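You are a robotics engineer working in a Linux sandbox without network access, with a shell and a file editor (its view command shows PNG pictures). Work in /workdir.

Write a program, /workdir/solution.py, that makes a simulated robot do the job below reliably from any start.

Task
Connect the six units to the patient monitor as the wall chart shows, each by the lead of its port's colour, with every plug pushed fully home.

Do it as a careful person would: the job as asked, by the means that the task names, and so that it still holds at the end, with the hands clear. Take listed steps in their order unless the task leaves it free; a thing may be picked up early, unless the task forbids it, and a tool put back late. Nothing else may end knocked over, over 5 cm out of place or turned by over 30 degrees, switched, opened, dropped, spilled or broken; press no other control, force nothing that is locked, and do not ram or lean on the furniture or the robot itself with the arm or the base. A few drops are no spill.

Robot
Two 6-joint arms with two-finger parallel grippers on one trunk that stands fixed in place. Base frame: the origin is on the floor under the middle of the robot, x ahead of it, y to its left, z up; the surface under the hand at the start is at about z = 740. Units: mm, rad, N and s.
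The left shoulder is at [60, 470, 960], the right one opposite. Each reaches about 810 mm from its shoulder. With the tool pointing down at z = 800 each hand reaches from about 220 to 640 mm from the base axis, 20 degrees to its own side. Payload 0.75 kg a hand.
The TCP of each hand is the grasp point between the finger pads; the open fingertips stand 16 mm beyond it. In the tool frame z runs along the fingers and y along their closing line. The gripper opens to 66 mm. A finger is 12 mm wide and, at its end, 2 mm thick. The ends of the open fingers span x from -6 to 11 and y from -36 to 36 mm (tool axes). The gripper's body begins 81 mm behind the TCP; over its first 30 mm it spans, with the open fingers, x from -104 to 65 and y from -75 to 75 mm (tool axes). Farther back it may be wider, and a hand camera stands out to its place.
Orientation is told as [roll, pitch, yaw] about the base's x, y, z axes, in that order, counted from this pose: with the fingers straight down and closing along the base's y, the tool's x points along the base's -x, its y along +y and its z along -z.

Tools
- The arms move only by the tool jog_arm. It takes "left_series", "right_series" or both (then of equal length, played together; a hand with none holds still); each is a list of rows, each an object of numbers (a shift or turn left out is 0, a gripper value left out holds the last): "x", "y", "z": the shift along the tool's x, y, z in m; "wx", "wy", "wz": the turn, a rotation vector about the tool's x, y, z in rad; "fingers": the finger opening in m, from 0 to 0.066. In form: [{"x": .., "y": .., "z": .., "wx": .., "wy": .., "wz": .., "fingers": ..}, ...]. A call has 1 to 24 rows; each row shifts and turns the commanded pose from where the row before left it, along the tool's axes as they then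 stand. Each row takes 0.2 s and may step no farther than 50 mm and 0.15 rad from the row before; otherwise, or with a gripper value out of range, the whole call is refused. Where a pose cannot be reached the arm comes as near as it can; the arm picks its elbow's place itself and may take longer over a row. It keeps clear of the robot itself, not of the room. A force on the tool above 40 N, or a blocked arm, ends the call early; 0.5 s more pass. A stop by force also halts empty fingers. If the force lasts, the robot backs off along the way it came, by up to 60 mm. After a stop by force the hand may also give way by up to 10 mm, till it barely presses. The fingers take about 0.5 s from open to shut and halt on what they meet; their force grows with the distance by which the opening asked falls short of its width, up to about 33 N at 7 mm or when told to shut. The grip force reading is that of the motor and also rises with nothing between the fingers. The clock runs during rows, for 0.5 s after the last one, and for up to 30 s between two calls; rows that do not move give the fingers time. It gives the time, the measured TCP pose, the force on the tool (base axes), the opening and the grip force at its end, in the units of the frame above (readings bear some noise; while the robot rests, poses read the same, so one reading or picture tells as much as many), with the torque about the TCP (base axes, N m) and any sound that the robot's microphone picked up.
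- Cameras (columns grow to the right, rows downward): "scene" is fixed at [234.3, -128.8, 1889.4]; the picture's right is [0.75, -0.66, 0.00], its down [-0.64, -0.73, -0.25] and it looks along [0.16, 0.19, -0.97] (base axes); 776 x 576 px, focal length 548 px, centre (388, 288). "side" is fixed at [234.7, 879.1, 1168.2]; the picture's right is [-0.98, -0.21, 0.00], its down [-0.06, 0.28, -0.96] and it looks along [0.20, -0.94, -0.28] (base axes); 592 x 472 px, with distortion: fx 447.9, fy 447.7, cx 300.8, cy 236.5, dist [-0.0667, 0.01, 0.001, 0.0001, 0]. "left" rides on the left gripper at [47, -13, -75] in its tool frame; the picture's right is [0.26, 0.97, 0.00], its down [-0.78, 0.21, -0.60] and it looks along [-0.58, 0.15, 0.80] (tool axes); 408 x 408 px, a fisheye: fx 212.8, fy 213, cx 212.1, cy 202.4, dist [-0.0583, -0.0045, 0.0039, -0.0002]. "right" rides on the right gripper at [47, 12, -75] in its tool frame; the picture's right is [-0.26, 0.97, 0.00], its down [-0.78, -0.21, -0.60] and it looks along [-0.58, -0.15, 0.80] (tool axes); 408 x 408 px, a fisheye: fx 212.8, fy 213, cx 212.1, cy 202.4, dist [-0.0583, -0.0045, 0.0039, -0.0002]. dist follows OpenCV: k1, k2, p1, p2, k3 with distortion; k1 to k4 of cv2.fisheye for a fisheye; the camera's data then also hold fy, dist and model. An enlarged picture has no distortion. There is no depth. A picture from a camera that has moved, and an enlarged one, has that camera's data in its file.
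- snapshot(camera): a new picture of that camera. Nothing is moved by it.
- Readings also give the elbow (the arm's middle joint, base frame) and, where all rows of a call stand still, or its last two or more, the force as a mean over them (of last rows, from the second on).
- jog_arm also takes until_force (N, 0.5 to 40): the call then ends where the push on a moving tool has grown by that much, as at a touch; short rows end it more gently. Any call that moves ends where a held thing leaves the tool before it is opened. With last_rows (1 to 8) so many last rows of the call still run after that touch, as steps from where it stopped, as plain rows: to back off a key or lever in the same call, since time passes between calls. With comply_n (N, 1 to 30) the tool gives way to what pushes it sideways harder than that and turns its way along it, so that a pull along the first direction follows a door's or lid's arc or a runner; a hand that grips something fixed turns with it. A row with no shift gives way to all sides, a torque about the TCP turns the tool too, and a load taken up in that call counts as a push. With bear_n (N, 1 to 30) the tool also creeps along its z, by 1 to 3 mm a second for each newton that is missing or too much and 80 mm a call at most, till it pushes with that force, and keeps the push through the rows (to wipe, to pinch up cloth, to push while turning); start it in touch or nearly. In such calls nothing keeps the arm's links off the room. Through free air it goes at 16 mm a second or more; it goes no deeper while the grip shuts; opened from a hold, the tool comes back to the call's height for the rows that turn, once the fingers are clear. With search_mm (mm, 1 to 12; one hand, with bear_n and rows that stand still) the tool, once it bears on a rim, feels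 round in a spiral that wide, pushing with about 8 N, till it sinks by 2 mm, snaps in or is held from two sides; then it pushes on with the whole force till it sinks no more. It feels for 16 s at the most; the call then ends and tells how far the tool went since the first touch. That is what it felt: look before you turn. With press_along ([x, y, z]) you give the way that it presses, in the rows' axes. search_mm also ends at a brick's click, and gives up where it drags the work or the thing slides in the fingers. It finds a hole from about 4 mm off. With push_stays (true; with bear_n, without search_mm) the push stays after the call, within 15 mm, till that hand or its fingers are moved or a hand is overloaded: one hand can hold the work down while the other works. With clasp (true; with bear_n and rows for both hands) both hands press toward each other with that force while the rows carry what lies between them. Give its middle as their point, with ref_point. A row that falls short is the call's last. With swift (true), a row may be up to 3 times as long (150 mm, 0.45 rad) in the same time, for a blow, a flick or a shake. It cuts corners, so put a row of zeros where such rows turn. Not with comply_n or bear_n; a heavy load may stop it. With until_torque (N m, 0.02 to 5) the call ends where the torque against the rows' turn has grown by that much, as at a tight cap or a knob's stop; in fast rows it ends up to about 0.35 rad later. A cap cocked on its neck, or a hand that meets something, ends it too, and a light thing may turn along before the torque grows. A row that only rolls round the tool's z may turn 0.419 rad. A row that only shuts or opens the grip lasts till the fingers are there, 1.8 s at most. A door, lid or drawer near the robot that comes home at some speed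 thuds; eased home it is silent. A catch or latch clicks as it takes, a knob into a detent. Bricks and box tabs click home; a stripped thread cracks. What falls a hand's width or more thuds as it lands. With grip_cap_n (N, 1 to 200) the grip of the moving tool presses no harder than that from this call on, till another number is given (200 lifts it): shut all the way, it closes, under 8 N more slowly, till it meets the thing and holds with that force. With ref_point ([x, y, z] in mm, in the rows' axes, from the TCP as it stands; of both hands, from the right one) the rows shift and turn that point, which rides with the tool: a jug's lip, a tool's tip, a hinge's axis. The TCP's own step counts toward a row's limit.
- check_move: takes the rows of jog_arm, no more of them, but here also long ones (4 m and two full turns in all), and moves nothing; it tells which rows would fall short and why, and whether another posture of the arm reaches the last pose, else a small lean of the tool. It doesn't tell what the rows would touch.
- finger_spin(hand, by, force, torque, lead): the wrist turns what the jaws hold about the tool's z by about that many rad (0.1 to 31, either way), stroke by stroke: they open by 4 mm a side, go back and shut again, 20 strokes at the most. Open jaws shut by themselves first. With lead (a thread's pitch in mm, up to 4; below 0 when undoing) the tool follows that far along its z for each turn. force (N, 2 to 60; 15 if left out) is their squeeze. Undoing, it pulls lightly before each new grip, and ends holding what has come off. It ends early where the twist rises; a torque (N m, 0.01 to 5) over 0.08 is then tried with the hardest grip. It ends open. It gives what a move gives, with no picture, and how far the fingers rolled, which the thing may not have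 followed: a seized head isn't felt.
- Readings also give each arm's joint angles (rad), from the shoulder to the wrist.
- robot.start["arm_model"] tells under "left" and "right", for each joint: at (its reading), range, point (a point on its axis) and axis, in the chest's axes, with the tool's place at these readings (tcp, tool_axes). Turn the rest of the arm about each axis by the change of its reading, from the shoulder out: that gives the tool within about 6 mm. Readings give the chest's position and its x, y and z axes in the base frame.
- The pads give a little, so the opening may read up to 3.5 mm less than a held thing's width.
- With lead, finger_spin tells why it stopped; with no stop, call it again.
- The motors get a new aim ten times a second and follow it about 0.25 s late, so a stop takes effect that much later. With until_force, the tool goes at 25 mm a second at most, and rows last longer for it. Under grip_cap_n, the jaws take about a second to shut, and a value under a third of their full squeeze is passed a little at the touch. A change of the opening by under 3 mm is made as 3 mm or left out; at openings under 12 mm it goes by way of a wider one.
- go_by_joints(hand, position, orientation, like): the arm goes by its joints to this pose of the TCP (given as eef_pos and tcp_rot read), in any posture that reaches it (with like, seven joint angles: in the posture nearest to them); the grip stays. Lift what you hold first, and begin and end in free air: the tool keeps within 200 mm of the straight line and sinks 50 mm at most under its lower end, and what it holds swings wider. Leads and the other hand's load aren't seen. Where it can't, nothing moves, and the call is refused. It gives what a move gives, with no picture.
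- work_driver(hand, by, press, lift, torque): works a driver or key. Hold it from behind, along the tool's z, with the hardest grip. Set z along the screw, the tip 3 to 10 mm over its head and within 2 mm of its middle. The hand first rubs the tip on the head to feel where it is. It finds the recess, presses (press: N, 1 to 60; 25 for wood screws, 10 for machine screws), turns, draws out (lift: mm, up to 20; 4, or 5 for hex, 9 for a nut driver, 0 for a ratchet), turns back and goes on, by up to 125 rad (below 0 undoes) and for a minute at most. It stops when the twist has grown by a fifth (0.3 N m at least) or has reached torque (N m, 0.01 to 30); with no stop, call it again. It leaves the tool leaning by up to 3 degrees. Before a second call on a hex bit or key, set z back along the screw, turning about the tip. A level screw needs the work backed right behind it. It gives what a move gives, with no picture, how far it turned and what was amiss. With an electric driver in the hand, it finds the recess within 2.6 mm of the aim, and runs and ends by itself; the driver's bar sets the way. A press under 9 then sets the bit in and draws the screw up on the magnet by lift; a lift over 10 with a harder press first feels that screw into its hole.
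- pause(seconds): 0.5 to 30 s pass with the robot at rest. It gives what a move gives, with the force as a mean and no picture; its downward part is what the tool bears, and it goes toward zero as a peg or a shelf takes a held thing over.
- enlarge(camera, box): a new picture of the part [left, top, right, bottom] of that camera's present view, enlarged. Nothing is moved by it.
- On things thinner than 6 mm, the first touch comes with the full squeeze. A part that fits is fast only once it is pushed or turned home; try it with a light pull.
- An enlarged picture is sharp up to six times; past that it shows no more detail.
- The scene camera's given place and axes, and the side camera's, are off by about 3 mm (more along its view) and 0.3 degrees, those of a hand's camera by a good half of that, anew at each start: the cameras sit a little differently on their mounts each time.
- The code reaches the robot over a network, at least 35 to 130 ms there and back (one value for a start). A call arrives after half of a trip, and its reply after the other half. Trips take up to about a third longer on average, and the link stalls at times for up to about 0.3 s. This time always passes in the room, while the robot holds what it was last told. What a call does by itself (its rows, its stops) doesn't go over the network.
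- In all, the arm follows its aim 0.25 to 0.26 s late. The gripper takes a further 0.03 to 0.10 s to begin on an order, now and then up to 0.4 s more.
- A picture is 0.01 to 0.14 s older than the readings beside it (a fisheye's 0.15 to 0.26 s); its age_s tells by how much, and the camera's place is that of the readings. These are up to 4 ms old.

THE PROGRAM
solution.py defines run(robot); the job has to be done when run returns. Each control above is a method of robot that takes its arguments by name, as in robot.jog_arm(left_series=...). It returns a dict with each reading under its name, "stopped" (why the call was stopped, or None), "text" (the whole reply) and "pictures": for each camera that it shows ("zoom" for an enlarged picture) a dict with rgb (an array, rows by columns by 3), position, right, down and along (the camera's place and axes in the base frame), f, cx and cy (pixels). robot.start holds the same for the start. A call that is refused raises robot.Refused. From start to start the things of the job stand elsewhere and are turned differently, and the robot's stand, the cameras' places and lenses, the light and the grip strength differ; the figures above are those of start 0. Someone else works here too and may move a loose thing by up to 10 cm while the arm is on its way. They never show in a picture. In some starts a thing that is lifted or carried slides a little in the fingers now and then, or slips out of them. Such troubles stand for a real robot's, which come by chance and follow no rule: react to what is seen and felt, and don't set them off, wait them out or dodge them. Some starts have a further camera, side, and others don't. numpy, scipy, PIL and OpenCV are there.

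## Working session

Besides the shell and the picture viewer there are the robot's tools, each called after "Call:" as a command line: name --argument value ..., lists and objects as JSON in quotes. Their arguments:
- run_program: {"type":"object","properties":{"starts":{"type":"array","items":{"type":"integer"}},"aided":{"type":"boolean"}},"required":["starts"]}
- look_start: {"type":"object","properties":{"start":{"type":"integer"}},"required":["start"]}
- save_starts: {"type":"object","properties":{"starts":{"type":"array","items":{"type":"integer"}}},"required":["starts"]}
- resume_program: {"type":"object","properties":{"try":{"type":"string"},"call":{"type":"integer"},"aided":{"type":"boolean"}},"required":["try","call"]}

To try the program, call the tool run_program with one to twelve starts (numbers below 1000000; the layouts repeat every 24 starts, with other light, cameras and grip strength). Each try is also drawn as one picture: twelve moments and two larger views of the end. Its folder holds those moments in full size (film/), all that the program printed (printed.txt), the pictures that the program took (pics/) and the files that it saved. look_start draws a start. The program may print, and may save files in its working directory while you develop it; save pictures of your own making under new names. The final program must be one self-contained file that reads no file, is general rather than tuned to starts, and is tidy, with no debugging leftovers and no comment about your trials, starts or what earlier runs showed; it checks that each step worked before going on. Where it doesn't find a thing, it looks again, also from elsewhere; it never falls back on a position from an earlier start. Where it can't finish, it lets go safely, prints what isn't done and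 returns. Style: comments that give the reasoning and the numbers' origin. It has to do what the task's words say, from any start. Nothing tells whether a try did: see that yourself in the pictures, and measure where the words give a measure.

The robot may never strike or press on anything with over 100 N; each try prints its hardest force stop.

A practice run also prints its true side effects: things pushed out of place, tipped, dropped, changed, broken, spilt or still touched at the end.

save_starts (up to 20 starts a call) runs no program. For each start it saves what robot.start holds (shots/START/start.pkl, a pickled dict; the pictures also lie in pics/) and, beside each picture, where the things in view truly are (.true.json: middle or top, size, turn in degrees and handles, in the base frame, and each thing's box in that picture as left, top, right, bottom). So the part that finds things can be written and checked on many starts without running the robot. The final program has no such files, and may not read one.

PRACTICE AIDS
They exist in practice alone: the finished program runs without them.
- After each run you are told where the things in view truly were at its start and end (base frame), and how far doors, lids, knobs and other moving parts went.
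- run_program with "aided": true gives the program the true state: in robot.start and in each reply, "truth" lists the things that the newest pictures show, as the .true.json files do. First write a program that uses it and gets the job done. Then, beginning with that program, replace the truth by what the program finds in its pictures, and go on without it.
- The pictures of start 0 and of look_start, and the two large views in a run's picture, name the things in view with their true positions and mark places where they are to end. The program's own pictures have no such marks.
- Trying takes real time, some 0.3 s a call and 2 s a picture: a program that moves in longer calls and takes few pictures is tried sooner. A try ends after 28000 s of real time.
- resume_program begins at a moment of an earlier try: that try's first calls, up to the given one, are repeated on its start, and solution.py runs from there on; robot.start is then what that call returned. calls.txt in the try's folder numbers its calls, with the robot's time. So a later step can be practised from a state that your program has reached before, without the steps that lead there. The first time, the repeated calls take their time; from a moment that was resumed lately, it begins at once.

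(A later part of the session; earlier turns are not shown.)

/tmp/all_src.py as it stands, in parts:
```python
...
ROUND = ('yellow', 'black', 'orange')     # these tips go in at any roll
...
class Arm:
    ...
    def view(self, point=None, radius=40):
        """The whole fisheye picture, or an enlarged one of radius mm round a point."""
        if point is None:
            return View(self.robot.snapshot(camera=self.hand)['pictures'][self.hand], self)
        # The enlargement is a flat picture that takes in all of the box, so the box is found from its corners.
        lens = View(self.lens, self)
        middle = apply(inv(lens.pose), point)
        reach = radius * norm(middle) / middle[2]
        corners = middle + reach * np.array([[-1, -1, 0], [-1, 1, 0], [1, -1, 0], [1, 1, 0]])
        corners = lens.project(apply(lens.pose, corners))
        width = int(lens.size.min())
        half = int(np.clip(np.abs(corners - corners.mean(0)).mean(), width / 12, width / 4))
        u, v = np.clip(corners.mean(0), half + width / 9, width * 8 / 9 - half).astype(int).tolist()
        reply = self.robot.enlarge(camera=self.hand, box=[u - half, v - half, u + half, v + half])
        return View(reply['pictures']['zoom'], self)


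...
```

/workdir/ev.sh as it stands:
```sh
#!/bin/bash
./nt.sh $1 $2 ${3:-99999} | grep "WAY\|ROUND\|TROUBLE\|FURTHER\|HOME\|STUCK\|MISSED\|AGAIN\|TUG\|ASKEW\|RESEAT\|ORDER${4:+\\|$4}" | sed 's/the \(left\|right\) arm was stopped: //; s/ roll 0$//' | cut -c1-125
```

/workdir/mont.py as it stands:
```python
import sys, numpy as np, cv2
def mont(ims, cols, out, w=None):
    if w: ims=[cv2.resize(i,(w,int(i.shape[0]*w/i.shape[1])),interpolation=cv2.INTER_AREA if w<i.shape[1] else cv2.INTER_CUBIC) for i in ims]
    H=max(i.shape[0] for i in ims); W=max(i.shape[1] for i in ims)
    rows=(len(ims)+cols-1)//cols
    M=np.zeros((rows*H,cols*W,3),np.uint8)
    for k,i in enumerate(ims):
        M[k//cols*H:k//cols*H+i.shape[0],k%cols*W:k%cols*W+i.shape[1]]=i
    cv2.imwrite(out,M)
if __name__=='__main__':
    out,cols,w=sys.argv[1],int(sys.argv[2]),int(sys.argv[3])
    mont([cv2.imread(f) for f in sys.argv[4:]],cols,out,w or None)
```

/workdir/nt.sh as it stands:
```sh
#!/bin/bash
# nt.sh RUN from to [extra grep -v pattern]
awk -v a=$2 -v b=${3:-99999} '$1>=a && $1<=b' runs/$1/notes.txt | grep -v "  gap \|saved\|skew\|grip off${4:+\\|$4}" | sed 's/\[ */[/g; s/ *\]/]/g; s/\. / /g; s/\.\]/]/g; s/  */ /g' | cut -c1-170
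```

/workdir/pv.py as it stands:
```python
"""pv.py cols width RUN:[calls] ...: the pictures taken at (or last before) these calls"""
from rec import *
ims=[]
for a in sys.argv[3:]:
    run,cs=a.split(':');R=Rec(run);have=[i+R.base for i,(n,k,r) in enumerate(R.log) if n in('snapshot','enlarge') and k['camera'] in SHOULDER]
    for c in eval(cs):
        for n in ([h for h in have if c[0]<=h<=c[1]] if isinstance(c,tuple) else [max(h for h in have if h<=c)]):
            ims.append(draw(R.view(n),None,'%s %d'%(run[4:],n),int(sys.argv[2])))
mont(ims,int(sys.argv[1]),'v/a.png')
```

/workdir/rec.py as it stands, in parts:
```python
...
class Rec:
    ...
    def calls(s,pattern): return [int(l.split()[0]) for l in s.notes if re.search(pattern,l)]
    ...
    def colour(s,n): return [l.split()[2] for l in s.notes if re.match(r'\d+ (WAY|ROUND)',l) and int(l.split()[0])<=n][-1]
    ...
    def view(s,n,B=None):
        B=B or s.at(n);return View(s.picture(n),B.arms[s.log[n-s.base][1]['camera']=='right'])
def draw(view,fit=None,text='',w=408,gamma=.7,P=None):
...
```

View /workdir/v/a.png

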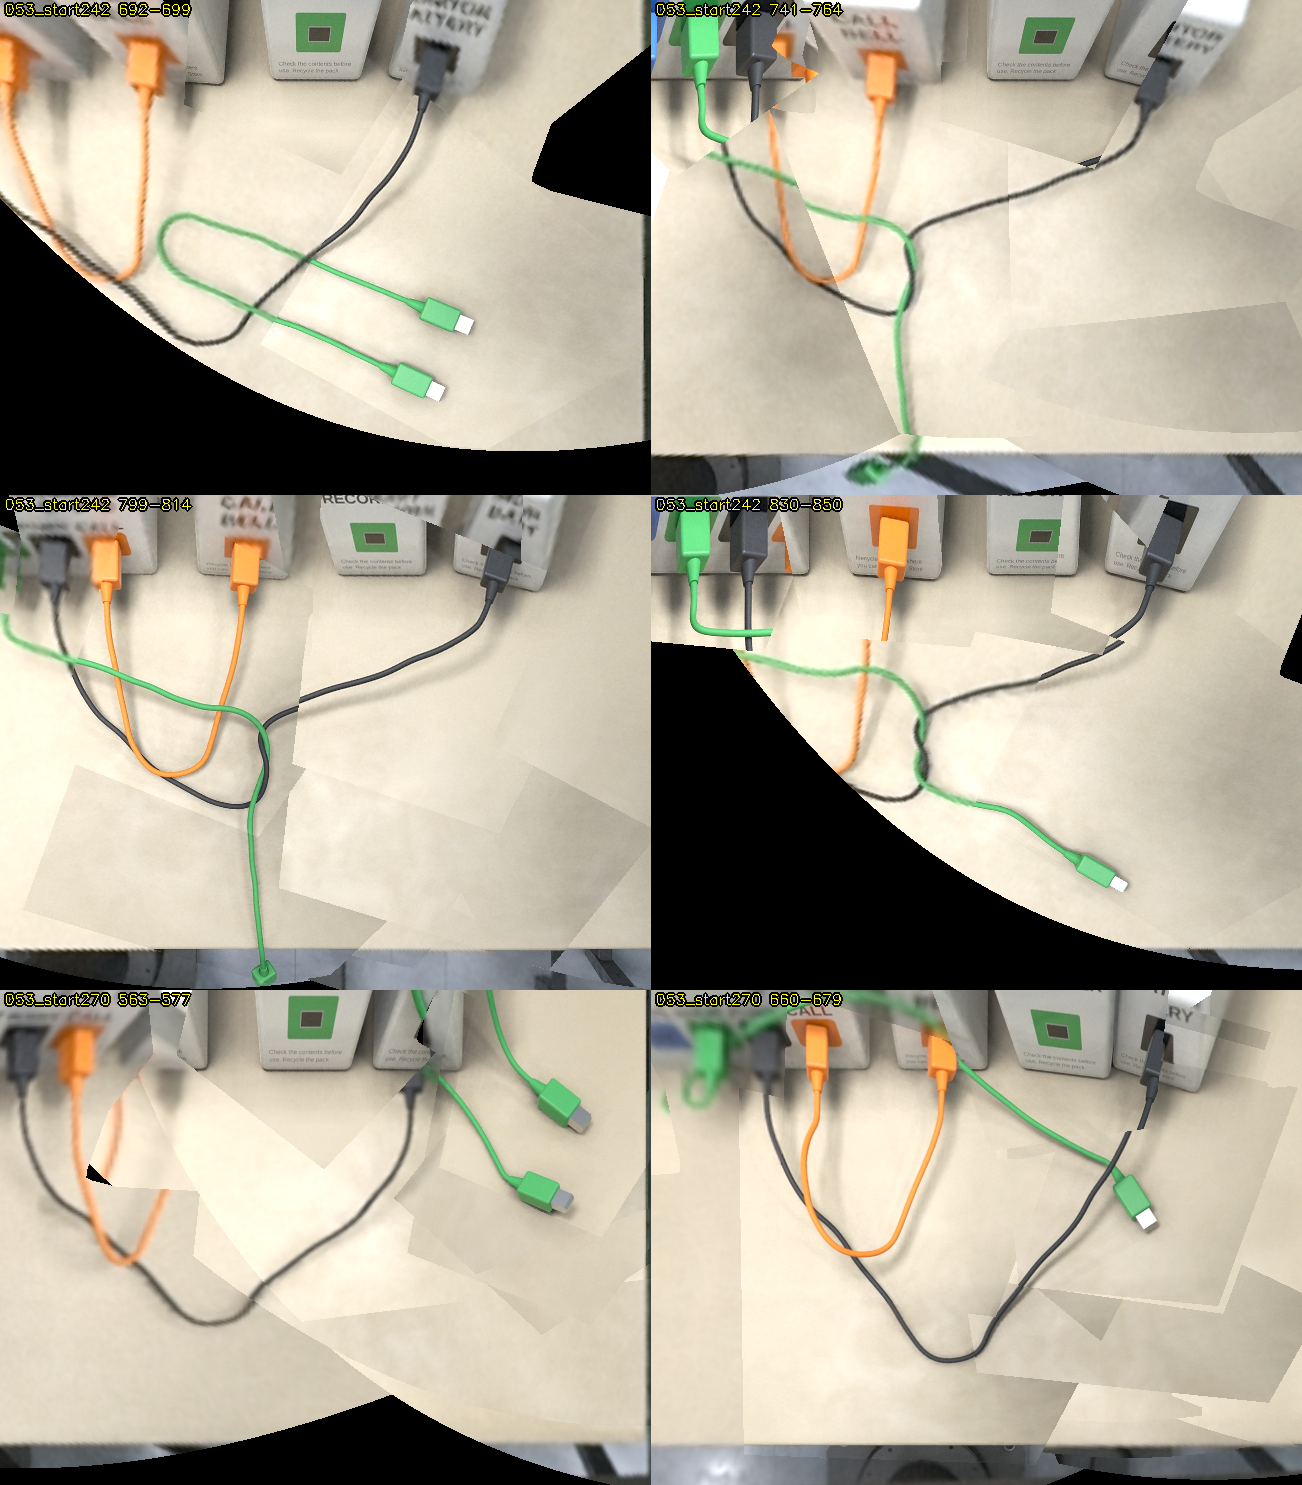

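```bash
cd /workdir && for d in runs/04[0-7]_* runs/053_*; do n=$(grep -m1 "ROUND [a-z]* off" $d/notes.txt | cut -d' ' -f1); [ -z "$n" ] && continue; c=$(grep -m1 "ROUND [a-z]* off" $d/notes.txt | cut -d' ' -f3); s=${d##*start}; echo "L$((s%24)) ${d#runs/} $(./nt.sh ${d#runs/} $n $n | grep ROUND | cut -d' ' -f3-) => $(./nt.sh ${d#runs/} $((n+8)) $((n+20)) | grep "fit $c" | awk '$5>0.7' | head -2 | sed 's/.*\[//; s/,//g' | tr '\n' ' ')"; done | sort; OMP_NUM_THREADS=1 python3 pv.py 4 380 "053_start270:[(70,74),(80,92)]" "053_start246:[(80,90)]"
```

```text
L13 041_start85 green off [478 -447 745 -7 -2 -118] right [20 0 0 6] [359 -458 -78] => 363 -457 752 39 -15 -75] 536 -430 750 -65 -1 -17] 
L13 043_start133 green off [478 -446 747 -2 -1 -117] right [20 0 0 6] [358 -457 -77] => 532 -470 747 -1 -3 -76] 356 -453 747 0 -2 -111] 
L13 046_start157 green off [479 -447 747 -3 0 -117] right [20 0 0 6] [359 -458 -77] => 364 -460 745 -41 -2 -74] 533 -435 750 -65 -3 -19] 
L13 047_start205 green off [479 -447 747 -3 -1 -117] right [20 0 0 6] [359 -458 -77] => 361 -460 744 -27 -3 -78] 537 -430 750 -66 -1 -16] 
L13 053_start253 green off [479 -447 747 -3 -0 -117] right [20 0 0 6] [360 -458 -77] => 365 -457 746 -34 -2 -74] 534 -432 751 -66 -1 -18] 
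L15 042_start111 red off [526 517 748 2 -1 114] left [20 1 0 6] [407 535 74] => 405 541 747 -1 1 119] 570 537 747 3 2 118] 
L15 046_start159 red off [525 518 749 1 -1 114] left [20 1 0 6] [407 536 74] => 404 534 747 0 0 102] 568 537 749 1 0 118] 
L15 047_start207 red off [525 518 750 2 -1 115] left [20 1 0 6] [407 535 75] => 403 545 748 -1 3 118] 569 537 750 1 0 118] 
L15 047_start231 red off [525 518 749 1 0 114] left [20 1 0 6] [406 536 74] => 402 542 746 0 6 118] 568 537 749 1 0 117] 
L15 053_start255 red off [526 519 748 1 -1 115] left [20 1 0 6] [407 537 75] => 403 546 747 0 2 116] 568 539 748 0 0 117] 
L17 040_start65 green off [395 -608 745 -2 -1 -126] right [20 0 0 6] [275 -597 -86] => 370 -586 745 0 0 -56] 272 -598 752 -79 -3 -92] 
L17 041_start89 green off [396 -609 745 -2 1 -125] right [20 0 0 6] [276 -596 -85] => 370 -587 745 -1 0 -57] 271 -597 745 1 -1 -93] 
L17 043_start137 green off [396 -608 746 -3 0 -126] right [20 0 0 6] [276 -597 -86] => 371 -582 745 0 0 -48] 271 -597 746 1 0 -90] 
L17 046_start161 green off [395 -608 745 -2 0 -125] right [20 0 0 6] [276 -596 -85] => 275 -593 746 0 -1 -120] 368 -592 743 -67 -11 -73] 
L17 047_start209 green off [358 -581 745 -2 0 -125] right [20 1 0 6] [268 -580 -85] => 413 -600 745 -2 1 -64] 264 -583 746 0 2 -93] 
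L17 053_start233 green off [358 -581 744 -2 0 -125] right [20 1 0 6] [268 -580 -85] => 414 -599 745 -2 0 -64] 263 -583 746 0 2 -94] 
L17 053_start257 green off [358 -582 745 -2 1 -125] right [20 1 0 6] [268 -580 -85] => 413 -600 745 -2 1 -65] 263 -583 746 0 2 -93] 
L20 040_start68 black off [350 -412 748 -1 -2 -131] right [-25 0 0 6] [221 -449 29] => 231 -460 748 1 1 -18] 305 -384 749 -6 2 -37] 
L20 042_start116 black off [349 -411 748 -1 -2 -131] right [-25 0 0 6] [221 -449 29] => 250 -446 750 -1 1 -62] 316 -384 748 -2 0 -123] 
L6 041_start78 green off [399 -392 748 -5 0 -115] right [20 0 0 6] [280 -372 -75] => 290 -347 745 2 -5 -135] 372 -323 745 -7 -4 -107] 
L6 042_start102 green off [401 -393 743 -6 3 -115] right [20 0 0 6] [281 -372 -75] => 288 -348 747 0 1 -135] 370 -322 748 -4 -1 -106] 
L6 043_start126 green off [399 -392 748 -3 1 -115] right [20 0 0 6] [279 -373 -75] => 365 -321 744 86 -2 -119] 277 -363 750 -75 0 -135] 
L6 046_start150 green off [398 -393 747 -4 0 -115] right [20 0 0 6] [279 -373 -75] => 291 -347 744 7 1 -133] 370 -322 746 -4 1 -105] 
L6 047_start198 green off [357 -373 748 -4 1 -115] right [20 1 0 6] [267 -369 -75] => 419 -386 747 -4 5 -118] 282 -350 749 -1 -1 -117] 
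L6 047_start222 green off [358 -373 747 -3 1 -114] right [20 1 0 6] [268 -369 -74] => 416 -386 747 -4 4 -118] 267 -359 747 -3 1 -116] 
L6 053_start246 green off [357 -373 747 -2 -0 -115] right [20 1 0 6] [267 -370 -75] => 417 -387 749 -4 3 -119] 275 -354 747 0 1 -121] 
L6 053_start270 green off [357 -372 747 -3 0 -115] right [20 1 0 6] [267 -369 -75] => 417 -386 747 -6 1 -118] 272 -355 748 1 1 -117] 
L8 041_start80 black off [482 -285 748 -2 -2 -120] right [45 1 0 6] [359 -268 -80] => 439 -240 751 89 -2 -94] 355 -270 754 89 0 -107] 
```

View /workdir/v/a.png

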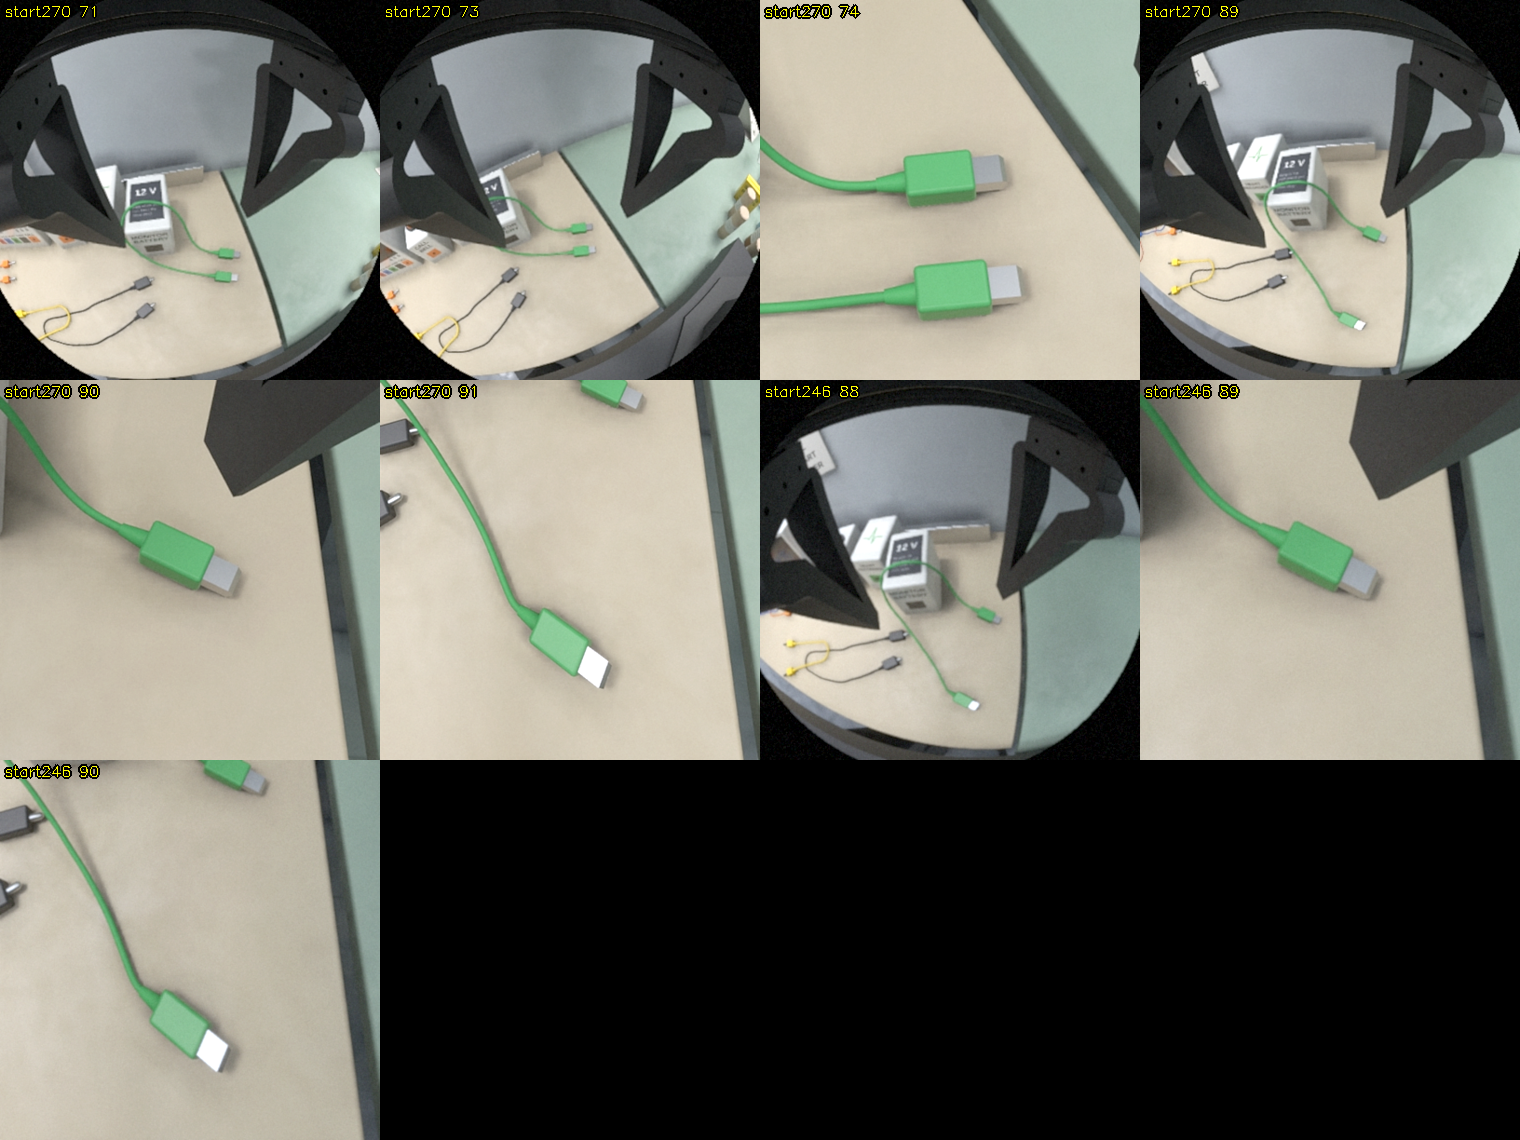

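```bash
cd /workdir && cat > t90.py <<'E'
from rec import *
ims=[]
for run in sys.argv[1:]:
    R=Rec(run);n=R.calls(r'ROUND \w+ off')[0];c=R.colour(n)
    m=[k for k in R.calls(r'(WAY|ROUND) %s (monitor|%s)'%(c,c))][0]
    snaps=[i for i,(name,k,r) in enumerate(R.log) if name=='snapshot']
    for k in (max(s for s in snaps if s<=n),min(s for s in snaps if s>n),max(s for s in snaps if s<=m)):
        ims.append(draw(R.view(k),None,'',640)[230:600,70:570].copy());cv2.putText(ims[-1],'%s %d'%(run,k),(4,16),0,.5,(0,255,255),1)
mont(ims,3,'v/a.png')
E
OMP_NUM_THREADS=1 python3 t90.py 053_start255 053_start253 053_start246 041_start80
```

```text
(no output)
```

View /workdir/v/a.png

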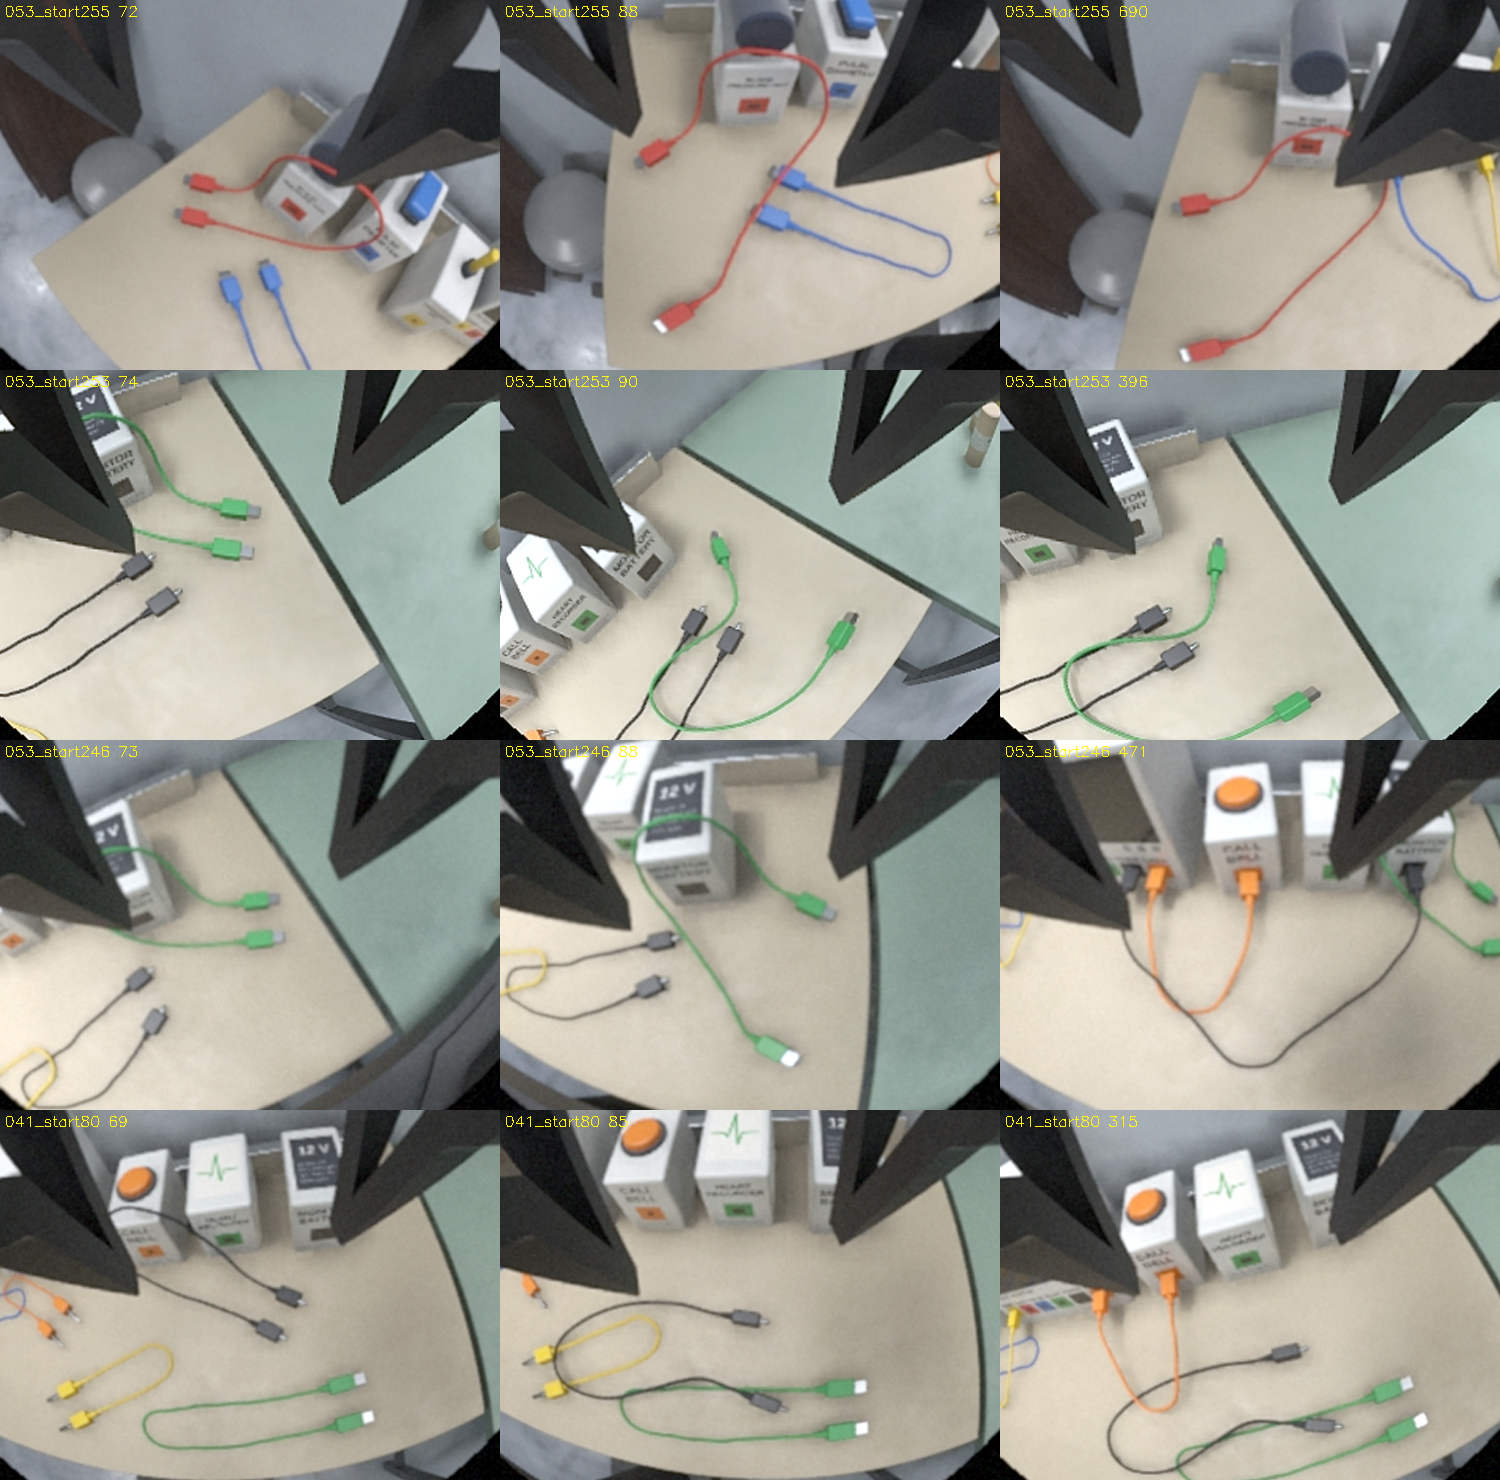

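```bash
cd /workdir && for r in 053_start255 047_start207 053_start246 053_start270 053_start253 053_start233; do echo $r $(grep " slack\| harm\|covering" runs/$r/notes.txt | grep -v backed | cut -d' ' -f2- | tr '\n' ';'); done; for r in 053_start242 047_start194 046_start170 046_start146 053_start254 047_start206; do echo $r $(grep " harm\|covering\|ORDER" runs/$r/notes.txt | cut -d' ' -f2- | tr '\n' ';'); ./ev.sh $r 0 | grep "green\|black" | cut -c1-90; done
```

```text
053_start255 slack yellow 43;slack red 27;slack blue 6;slack green 14;slack orange 12;slack black 8;covering set();harm {'red>blu': 4.0, 'blu>yel': 0.8, 'gre>ora': 3.0, 'bla>gre': 1.1, 'bla>ora': 2.0, 'ora>yel': 0.3};
047_start207 slack yellow 44;slack red 27;slack blue 7;slack green 14;slack orange 11;slack black 6;covering set();harm {'red>blu': 2.0, 'blu>yel': 0.8, 'gre>ora': 3.0, 'bla>gre': 1.2, 'bla>ora': 2.0, 'ora>yel': 0.5};
053_start246 slack yellow 33;slack red 13;slack blue 9;slack black 48;slack orange 3;slack green -1;covering set();harm {'yel>ora': 6.0, 'red>blu': 2.0, 'red>ora': 1.0, 'blu>ora': 1.0, 'gre>bla': 1.0, 'gre>ora': 0.3, 'bla>ora': 1.0, 'ora>yel': 1.0};
053_start270 slack yellow 34;slack red 12;slack blue 9;slack black 49;slack orange 4;slack green 0;covering set();harm {'yel>ora': 6.7, 'red>blu': 2.4, 'blu>ora': 0.6, 'gre>bla': 1.2, 'bla>ora': 2.0, 'ora>yel': 2.4};
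053_start253 slack yellow 36;slack red 22;slack blue 4;slack black 17;slack green 12;slack orange 5;covering {('green', 'black')};harm {'yel>ora': 0.6, 'red>blu': 2.0, 'blu>red': 2.0, 'gre>bla': 3.2, 'bla>gre': 5.0, 'gre>ora': 2.0, 'bla>ora': 2.0};
053_start233 slack black 30;slack green 21;slack orange 16;slack red 26;slack yellow 23;slack blue -3;covering {('green', 'black')};harm {'yel>ora': 2.0, 'red>blu': 1.0, 'red>ora': 1.2, 'blu>ora': 2.0, 'gre>bla': 2.5, 'bla>gre': 5.0};
053_start242 covering set();harm {'yel>ora': 2.6, 'ora>yel': 6.0, 'red>yel': 2.0, 'blu>yel': 1.0, 'blu>ora': 0.6, 'gre>yel': 1.0, 'gre>bla': 2.0, 'gre>ora': 0.6, 'bla>yel': 1.1};ORDER ('yellow', 'orange', 'blue', 'red', 'black', 'green');
245 ORDER ('yellow', 'orange', 'blue', 'red', 'black', 'green')
634 WAY black monitor [487 -348 748 -1 2 -58] right [45 0 0 1] 
657 HOME black monitor [12.2 0 -0.7]
665 WAY black black [444 -370 747 -2 2 -56] right [25 0 0 1] 
691 HOME black black [12.1 1.5 -3.9]
699 WAY green monitor [393 -436 747 -1 1 -103] right [45 0 0 1] 
726 STUCK green monitor [11.9 0.3 -0]
764 TROUBLE no loose green plug was found
798 TROUBLE no loose green plug was found
814 TUG green [205 -310 746 0 0 -150] [254 -270 746 0 0 -160] right [0 0 -12 2] [445 -320 
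850 ROUND green green [340 -397 744 91 8 -111] right [20 1 -90 6] [380 -269 -91] 
883 ROUND green green [366 -329 744 88 17 -80] right [20 1 -90 6] [336 -152 -80] 
886 ROUND green green [365 -325 747 -90 11 -80] right [20 1 90 6] [336 -148 -80] 
918 WAY green green [326 -170 745 50 4 -102] right [25 0 -5 1] 
921 WAY green green [327 -171 748 -14 -1 -103] right [25 0 0 1] 
952 HOME green green [16.5 -0.3 -0.5]
047_start194 covering set();harm {'yel>ora': 2.6, 'ora>yel': 6.0, 'red>yel': 2.0, 'blu>yel': 0.9, 'blu>ora': 0.6, 'gre>yel': 1.0, 'gre>bla': 2.0, 'gre>ora': 0.6, 'bla>yel': 1.0};ORDER ('yellow', 'orange', 'blue', 'red', 'black', 'green');
237 ORDER ('yellow', 'orange', 'blue', 'red', 'black', 'green')
614 WAY black monitor [485 -345 747 -0 2 -51] right [45 0 0 1] 
637 HOME black monitor [11.4 -0.7 -0.7]
646 WAY black black [444 -370 747 -2 1 -57] right [25 0 0 1] 
671 HOME black black [10.7 0.8 -0.6]
679 WAY green monitor [393 -436 746 -0 -0 -103] right [45 0 0 1] 
706 HOME green monitor [15.6 -0 -0]
728 TROUBLE no loose green plug was found
761 TROUBLE no loose green plug was found
777 TUG green [227 -315 747 0 0 20] [263 -279 747 0 0 20] right [0 1 -12 2] [463 -266 747 
812 WAY green green [383 -367 748 -0 0 -82] right [25 0 0 1] 
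839 STUCK green green [11.7 -1.4 -1.4]
046_start170 harm {'yel>ora': 2.7, 'ora>yel': 6.0, 'red>yel': 2.0, 'blu>yel': 0.6, 'blu>ora': 0.6, 'gre>yel': 1.0, 'gre>bla': 2.0, 'gre>ora': 0.6, 'bla>yel': 1.0};ORDER ('yellow', 'orange', 'blue', 'red', 'black', 'green');
213 ORDER ('yellow', 'orange', 'blue', 'red', 'black', 'green')
562 WAY black monitor [484 -345 748 -2 0 -52] right [45 0 0 1] 
589 HOME black monitor [11.9 -0.2 -0.4]
597 WAY black black [444 -370 747 -1 1 -57] right [25 0 0 1] 
626 HOME black black [11.3 2.1 -1.5]
634 WAY green monitor [393 -436 747 -1 0 -102] right [45 0 0 1] 
659 HOME green monitor [14.9 0.1 -0.3]
681 TROUBLE no loose green plug was found
716 TROUBLE no loose green plug was found
732 TUG green [256 -290 746 0 0 20] [292 -254 746 0 0 20] right [20 0 0 2] [433 -251 746 0
779 TUG green [458 -391 749 88 6 -58] [434 -339 746 0 0 -70] right [20 0 0 2] [385 -286 74
811 ROUND green green [357 -382 751 89 12 -97] right [20 1 -90 6] [357 -200 -97] 
845 WAY green green [423 -339 747 3 0 -19] right [25 0 0 1] 
872 HOME green green [16.4 -3.2 -1.6]
046_start146 harm {'yel>ora': 2.4, 'ora>yel': 6.0, 'red>yel': 2.0, 'blu>yel': 0.4, 'blu>ora': 0.6, 'gre>yel': 1.0, 'gre>bla': 2.0, 'gre>ora': 0.6, 'bla>yel': 1.1};ORDER ('yellow', 'orange', 'blue', 'red', 'black', 'green');
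210 ORDER ('yellow', 'orange', 'blue', 'red', 'black', 'green')
639 WAY black monitor [486 -347 747 -2 1 -55] right [45 0 0 1] 
663 STUCK black monitor [8.7 -0.3 -0.4]
685 WAY black black [444 -371 747 -2 1 -56] right [25 0 0 1] 
712 HOME black black [11.2 1.5 -1.1]
720 WAY green monitor [393 -436 746 -1 -0 -103] right [45 0 0 1] 
747 HOME green monitor [15.3 -0.1 -0.4]
769 TROUBLE no loose green plug was found
803 TROUBLE no loose green plug was found
819 TUG green [242 -303 746 0 0 20] [277 -268 746 0 0 20] right [0 0 0 2] [428 -324 746 0 
866 TROUBLE no loose green plug was found
882 TUG green [245 -323 746 0 0 20] [278 -286 746 0 0 20] right [0 0 0 2] [423 -302 746 0 
925 WAY green green [319 -379 744 1 4 -109] right [25 0 0 1] 
955 STUCK green green [15.3 -5 -1.4]
053_start254 covering set();harm {'ora>yel': 5.0, 'red>yel': 1.8, 'red>blu': 2.0, 'gre>ora': 2.0, 'bla>gre': 0.9, 'bla>ora': 2.0};ORDER ('yellow', 'orange', 'blue', 'red', 'green', 'black');
217 ORDER ('yellow', 'orange', 'blue', 'red', 'green', 'black')
633 WAY green monitor [405 -264 747 2 1 -78] right [45 0 0 1] 
661 HOME green monitor [14.8 -0.2 0.1]
669 WAY green green [351 -269 746 -0 -1 -81] right [25 0 0 1] 
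695 HOME green green [15.2 -3.8 0.3]
703 WAY black monitor [496 -263 748 -3 -0 -68] right [45 0 0 1] 
728 HOME black monitor [11.4 -0.5 -0.5]
736 WAY black black [478 -230 752 -1 13 -95] right [25 0 0 1] 
764 HOME black black [12.3 -0.5 -1.1]
047_start206 covering set();harm {'ora>yel': 6.3, 'red>yel': 1.0, 'red>blu': 2.0, 'gre>yel': 1.0, 'gre>ora': 2.7, 'bla>gre': 0.0, 'bla>ora': 2.0};ORDER ('yellow', 'orange', 'blue', 'red', 'black', 'green');
204 ORDER ('yellow', 'orange', 'blue', 'red', 'black', 'green')
541 WAY black monitor [538 -342 749 -2 1 -55] right [45 0 0 1] 
566 HOME black monitor [10.8 -0 0.1]
609 WAY black black [492 -344 748 -3 2 -60] right [25 0 0 1] 
634 HOME black black [12.3 -0.4 -0.8]
648 WAY green monitor [415 -285 747 -1 1 -90] right [45 0 0 1] 
675 HOME green monitor [15.2 -0.3 0.4]
683 WAY green green [371 -257 749 -0 -0 -88] right [25 0 0 1] 
709 HOME green green [14.4 0.4 0]
```

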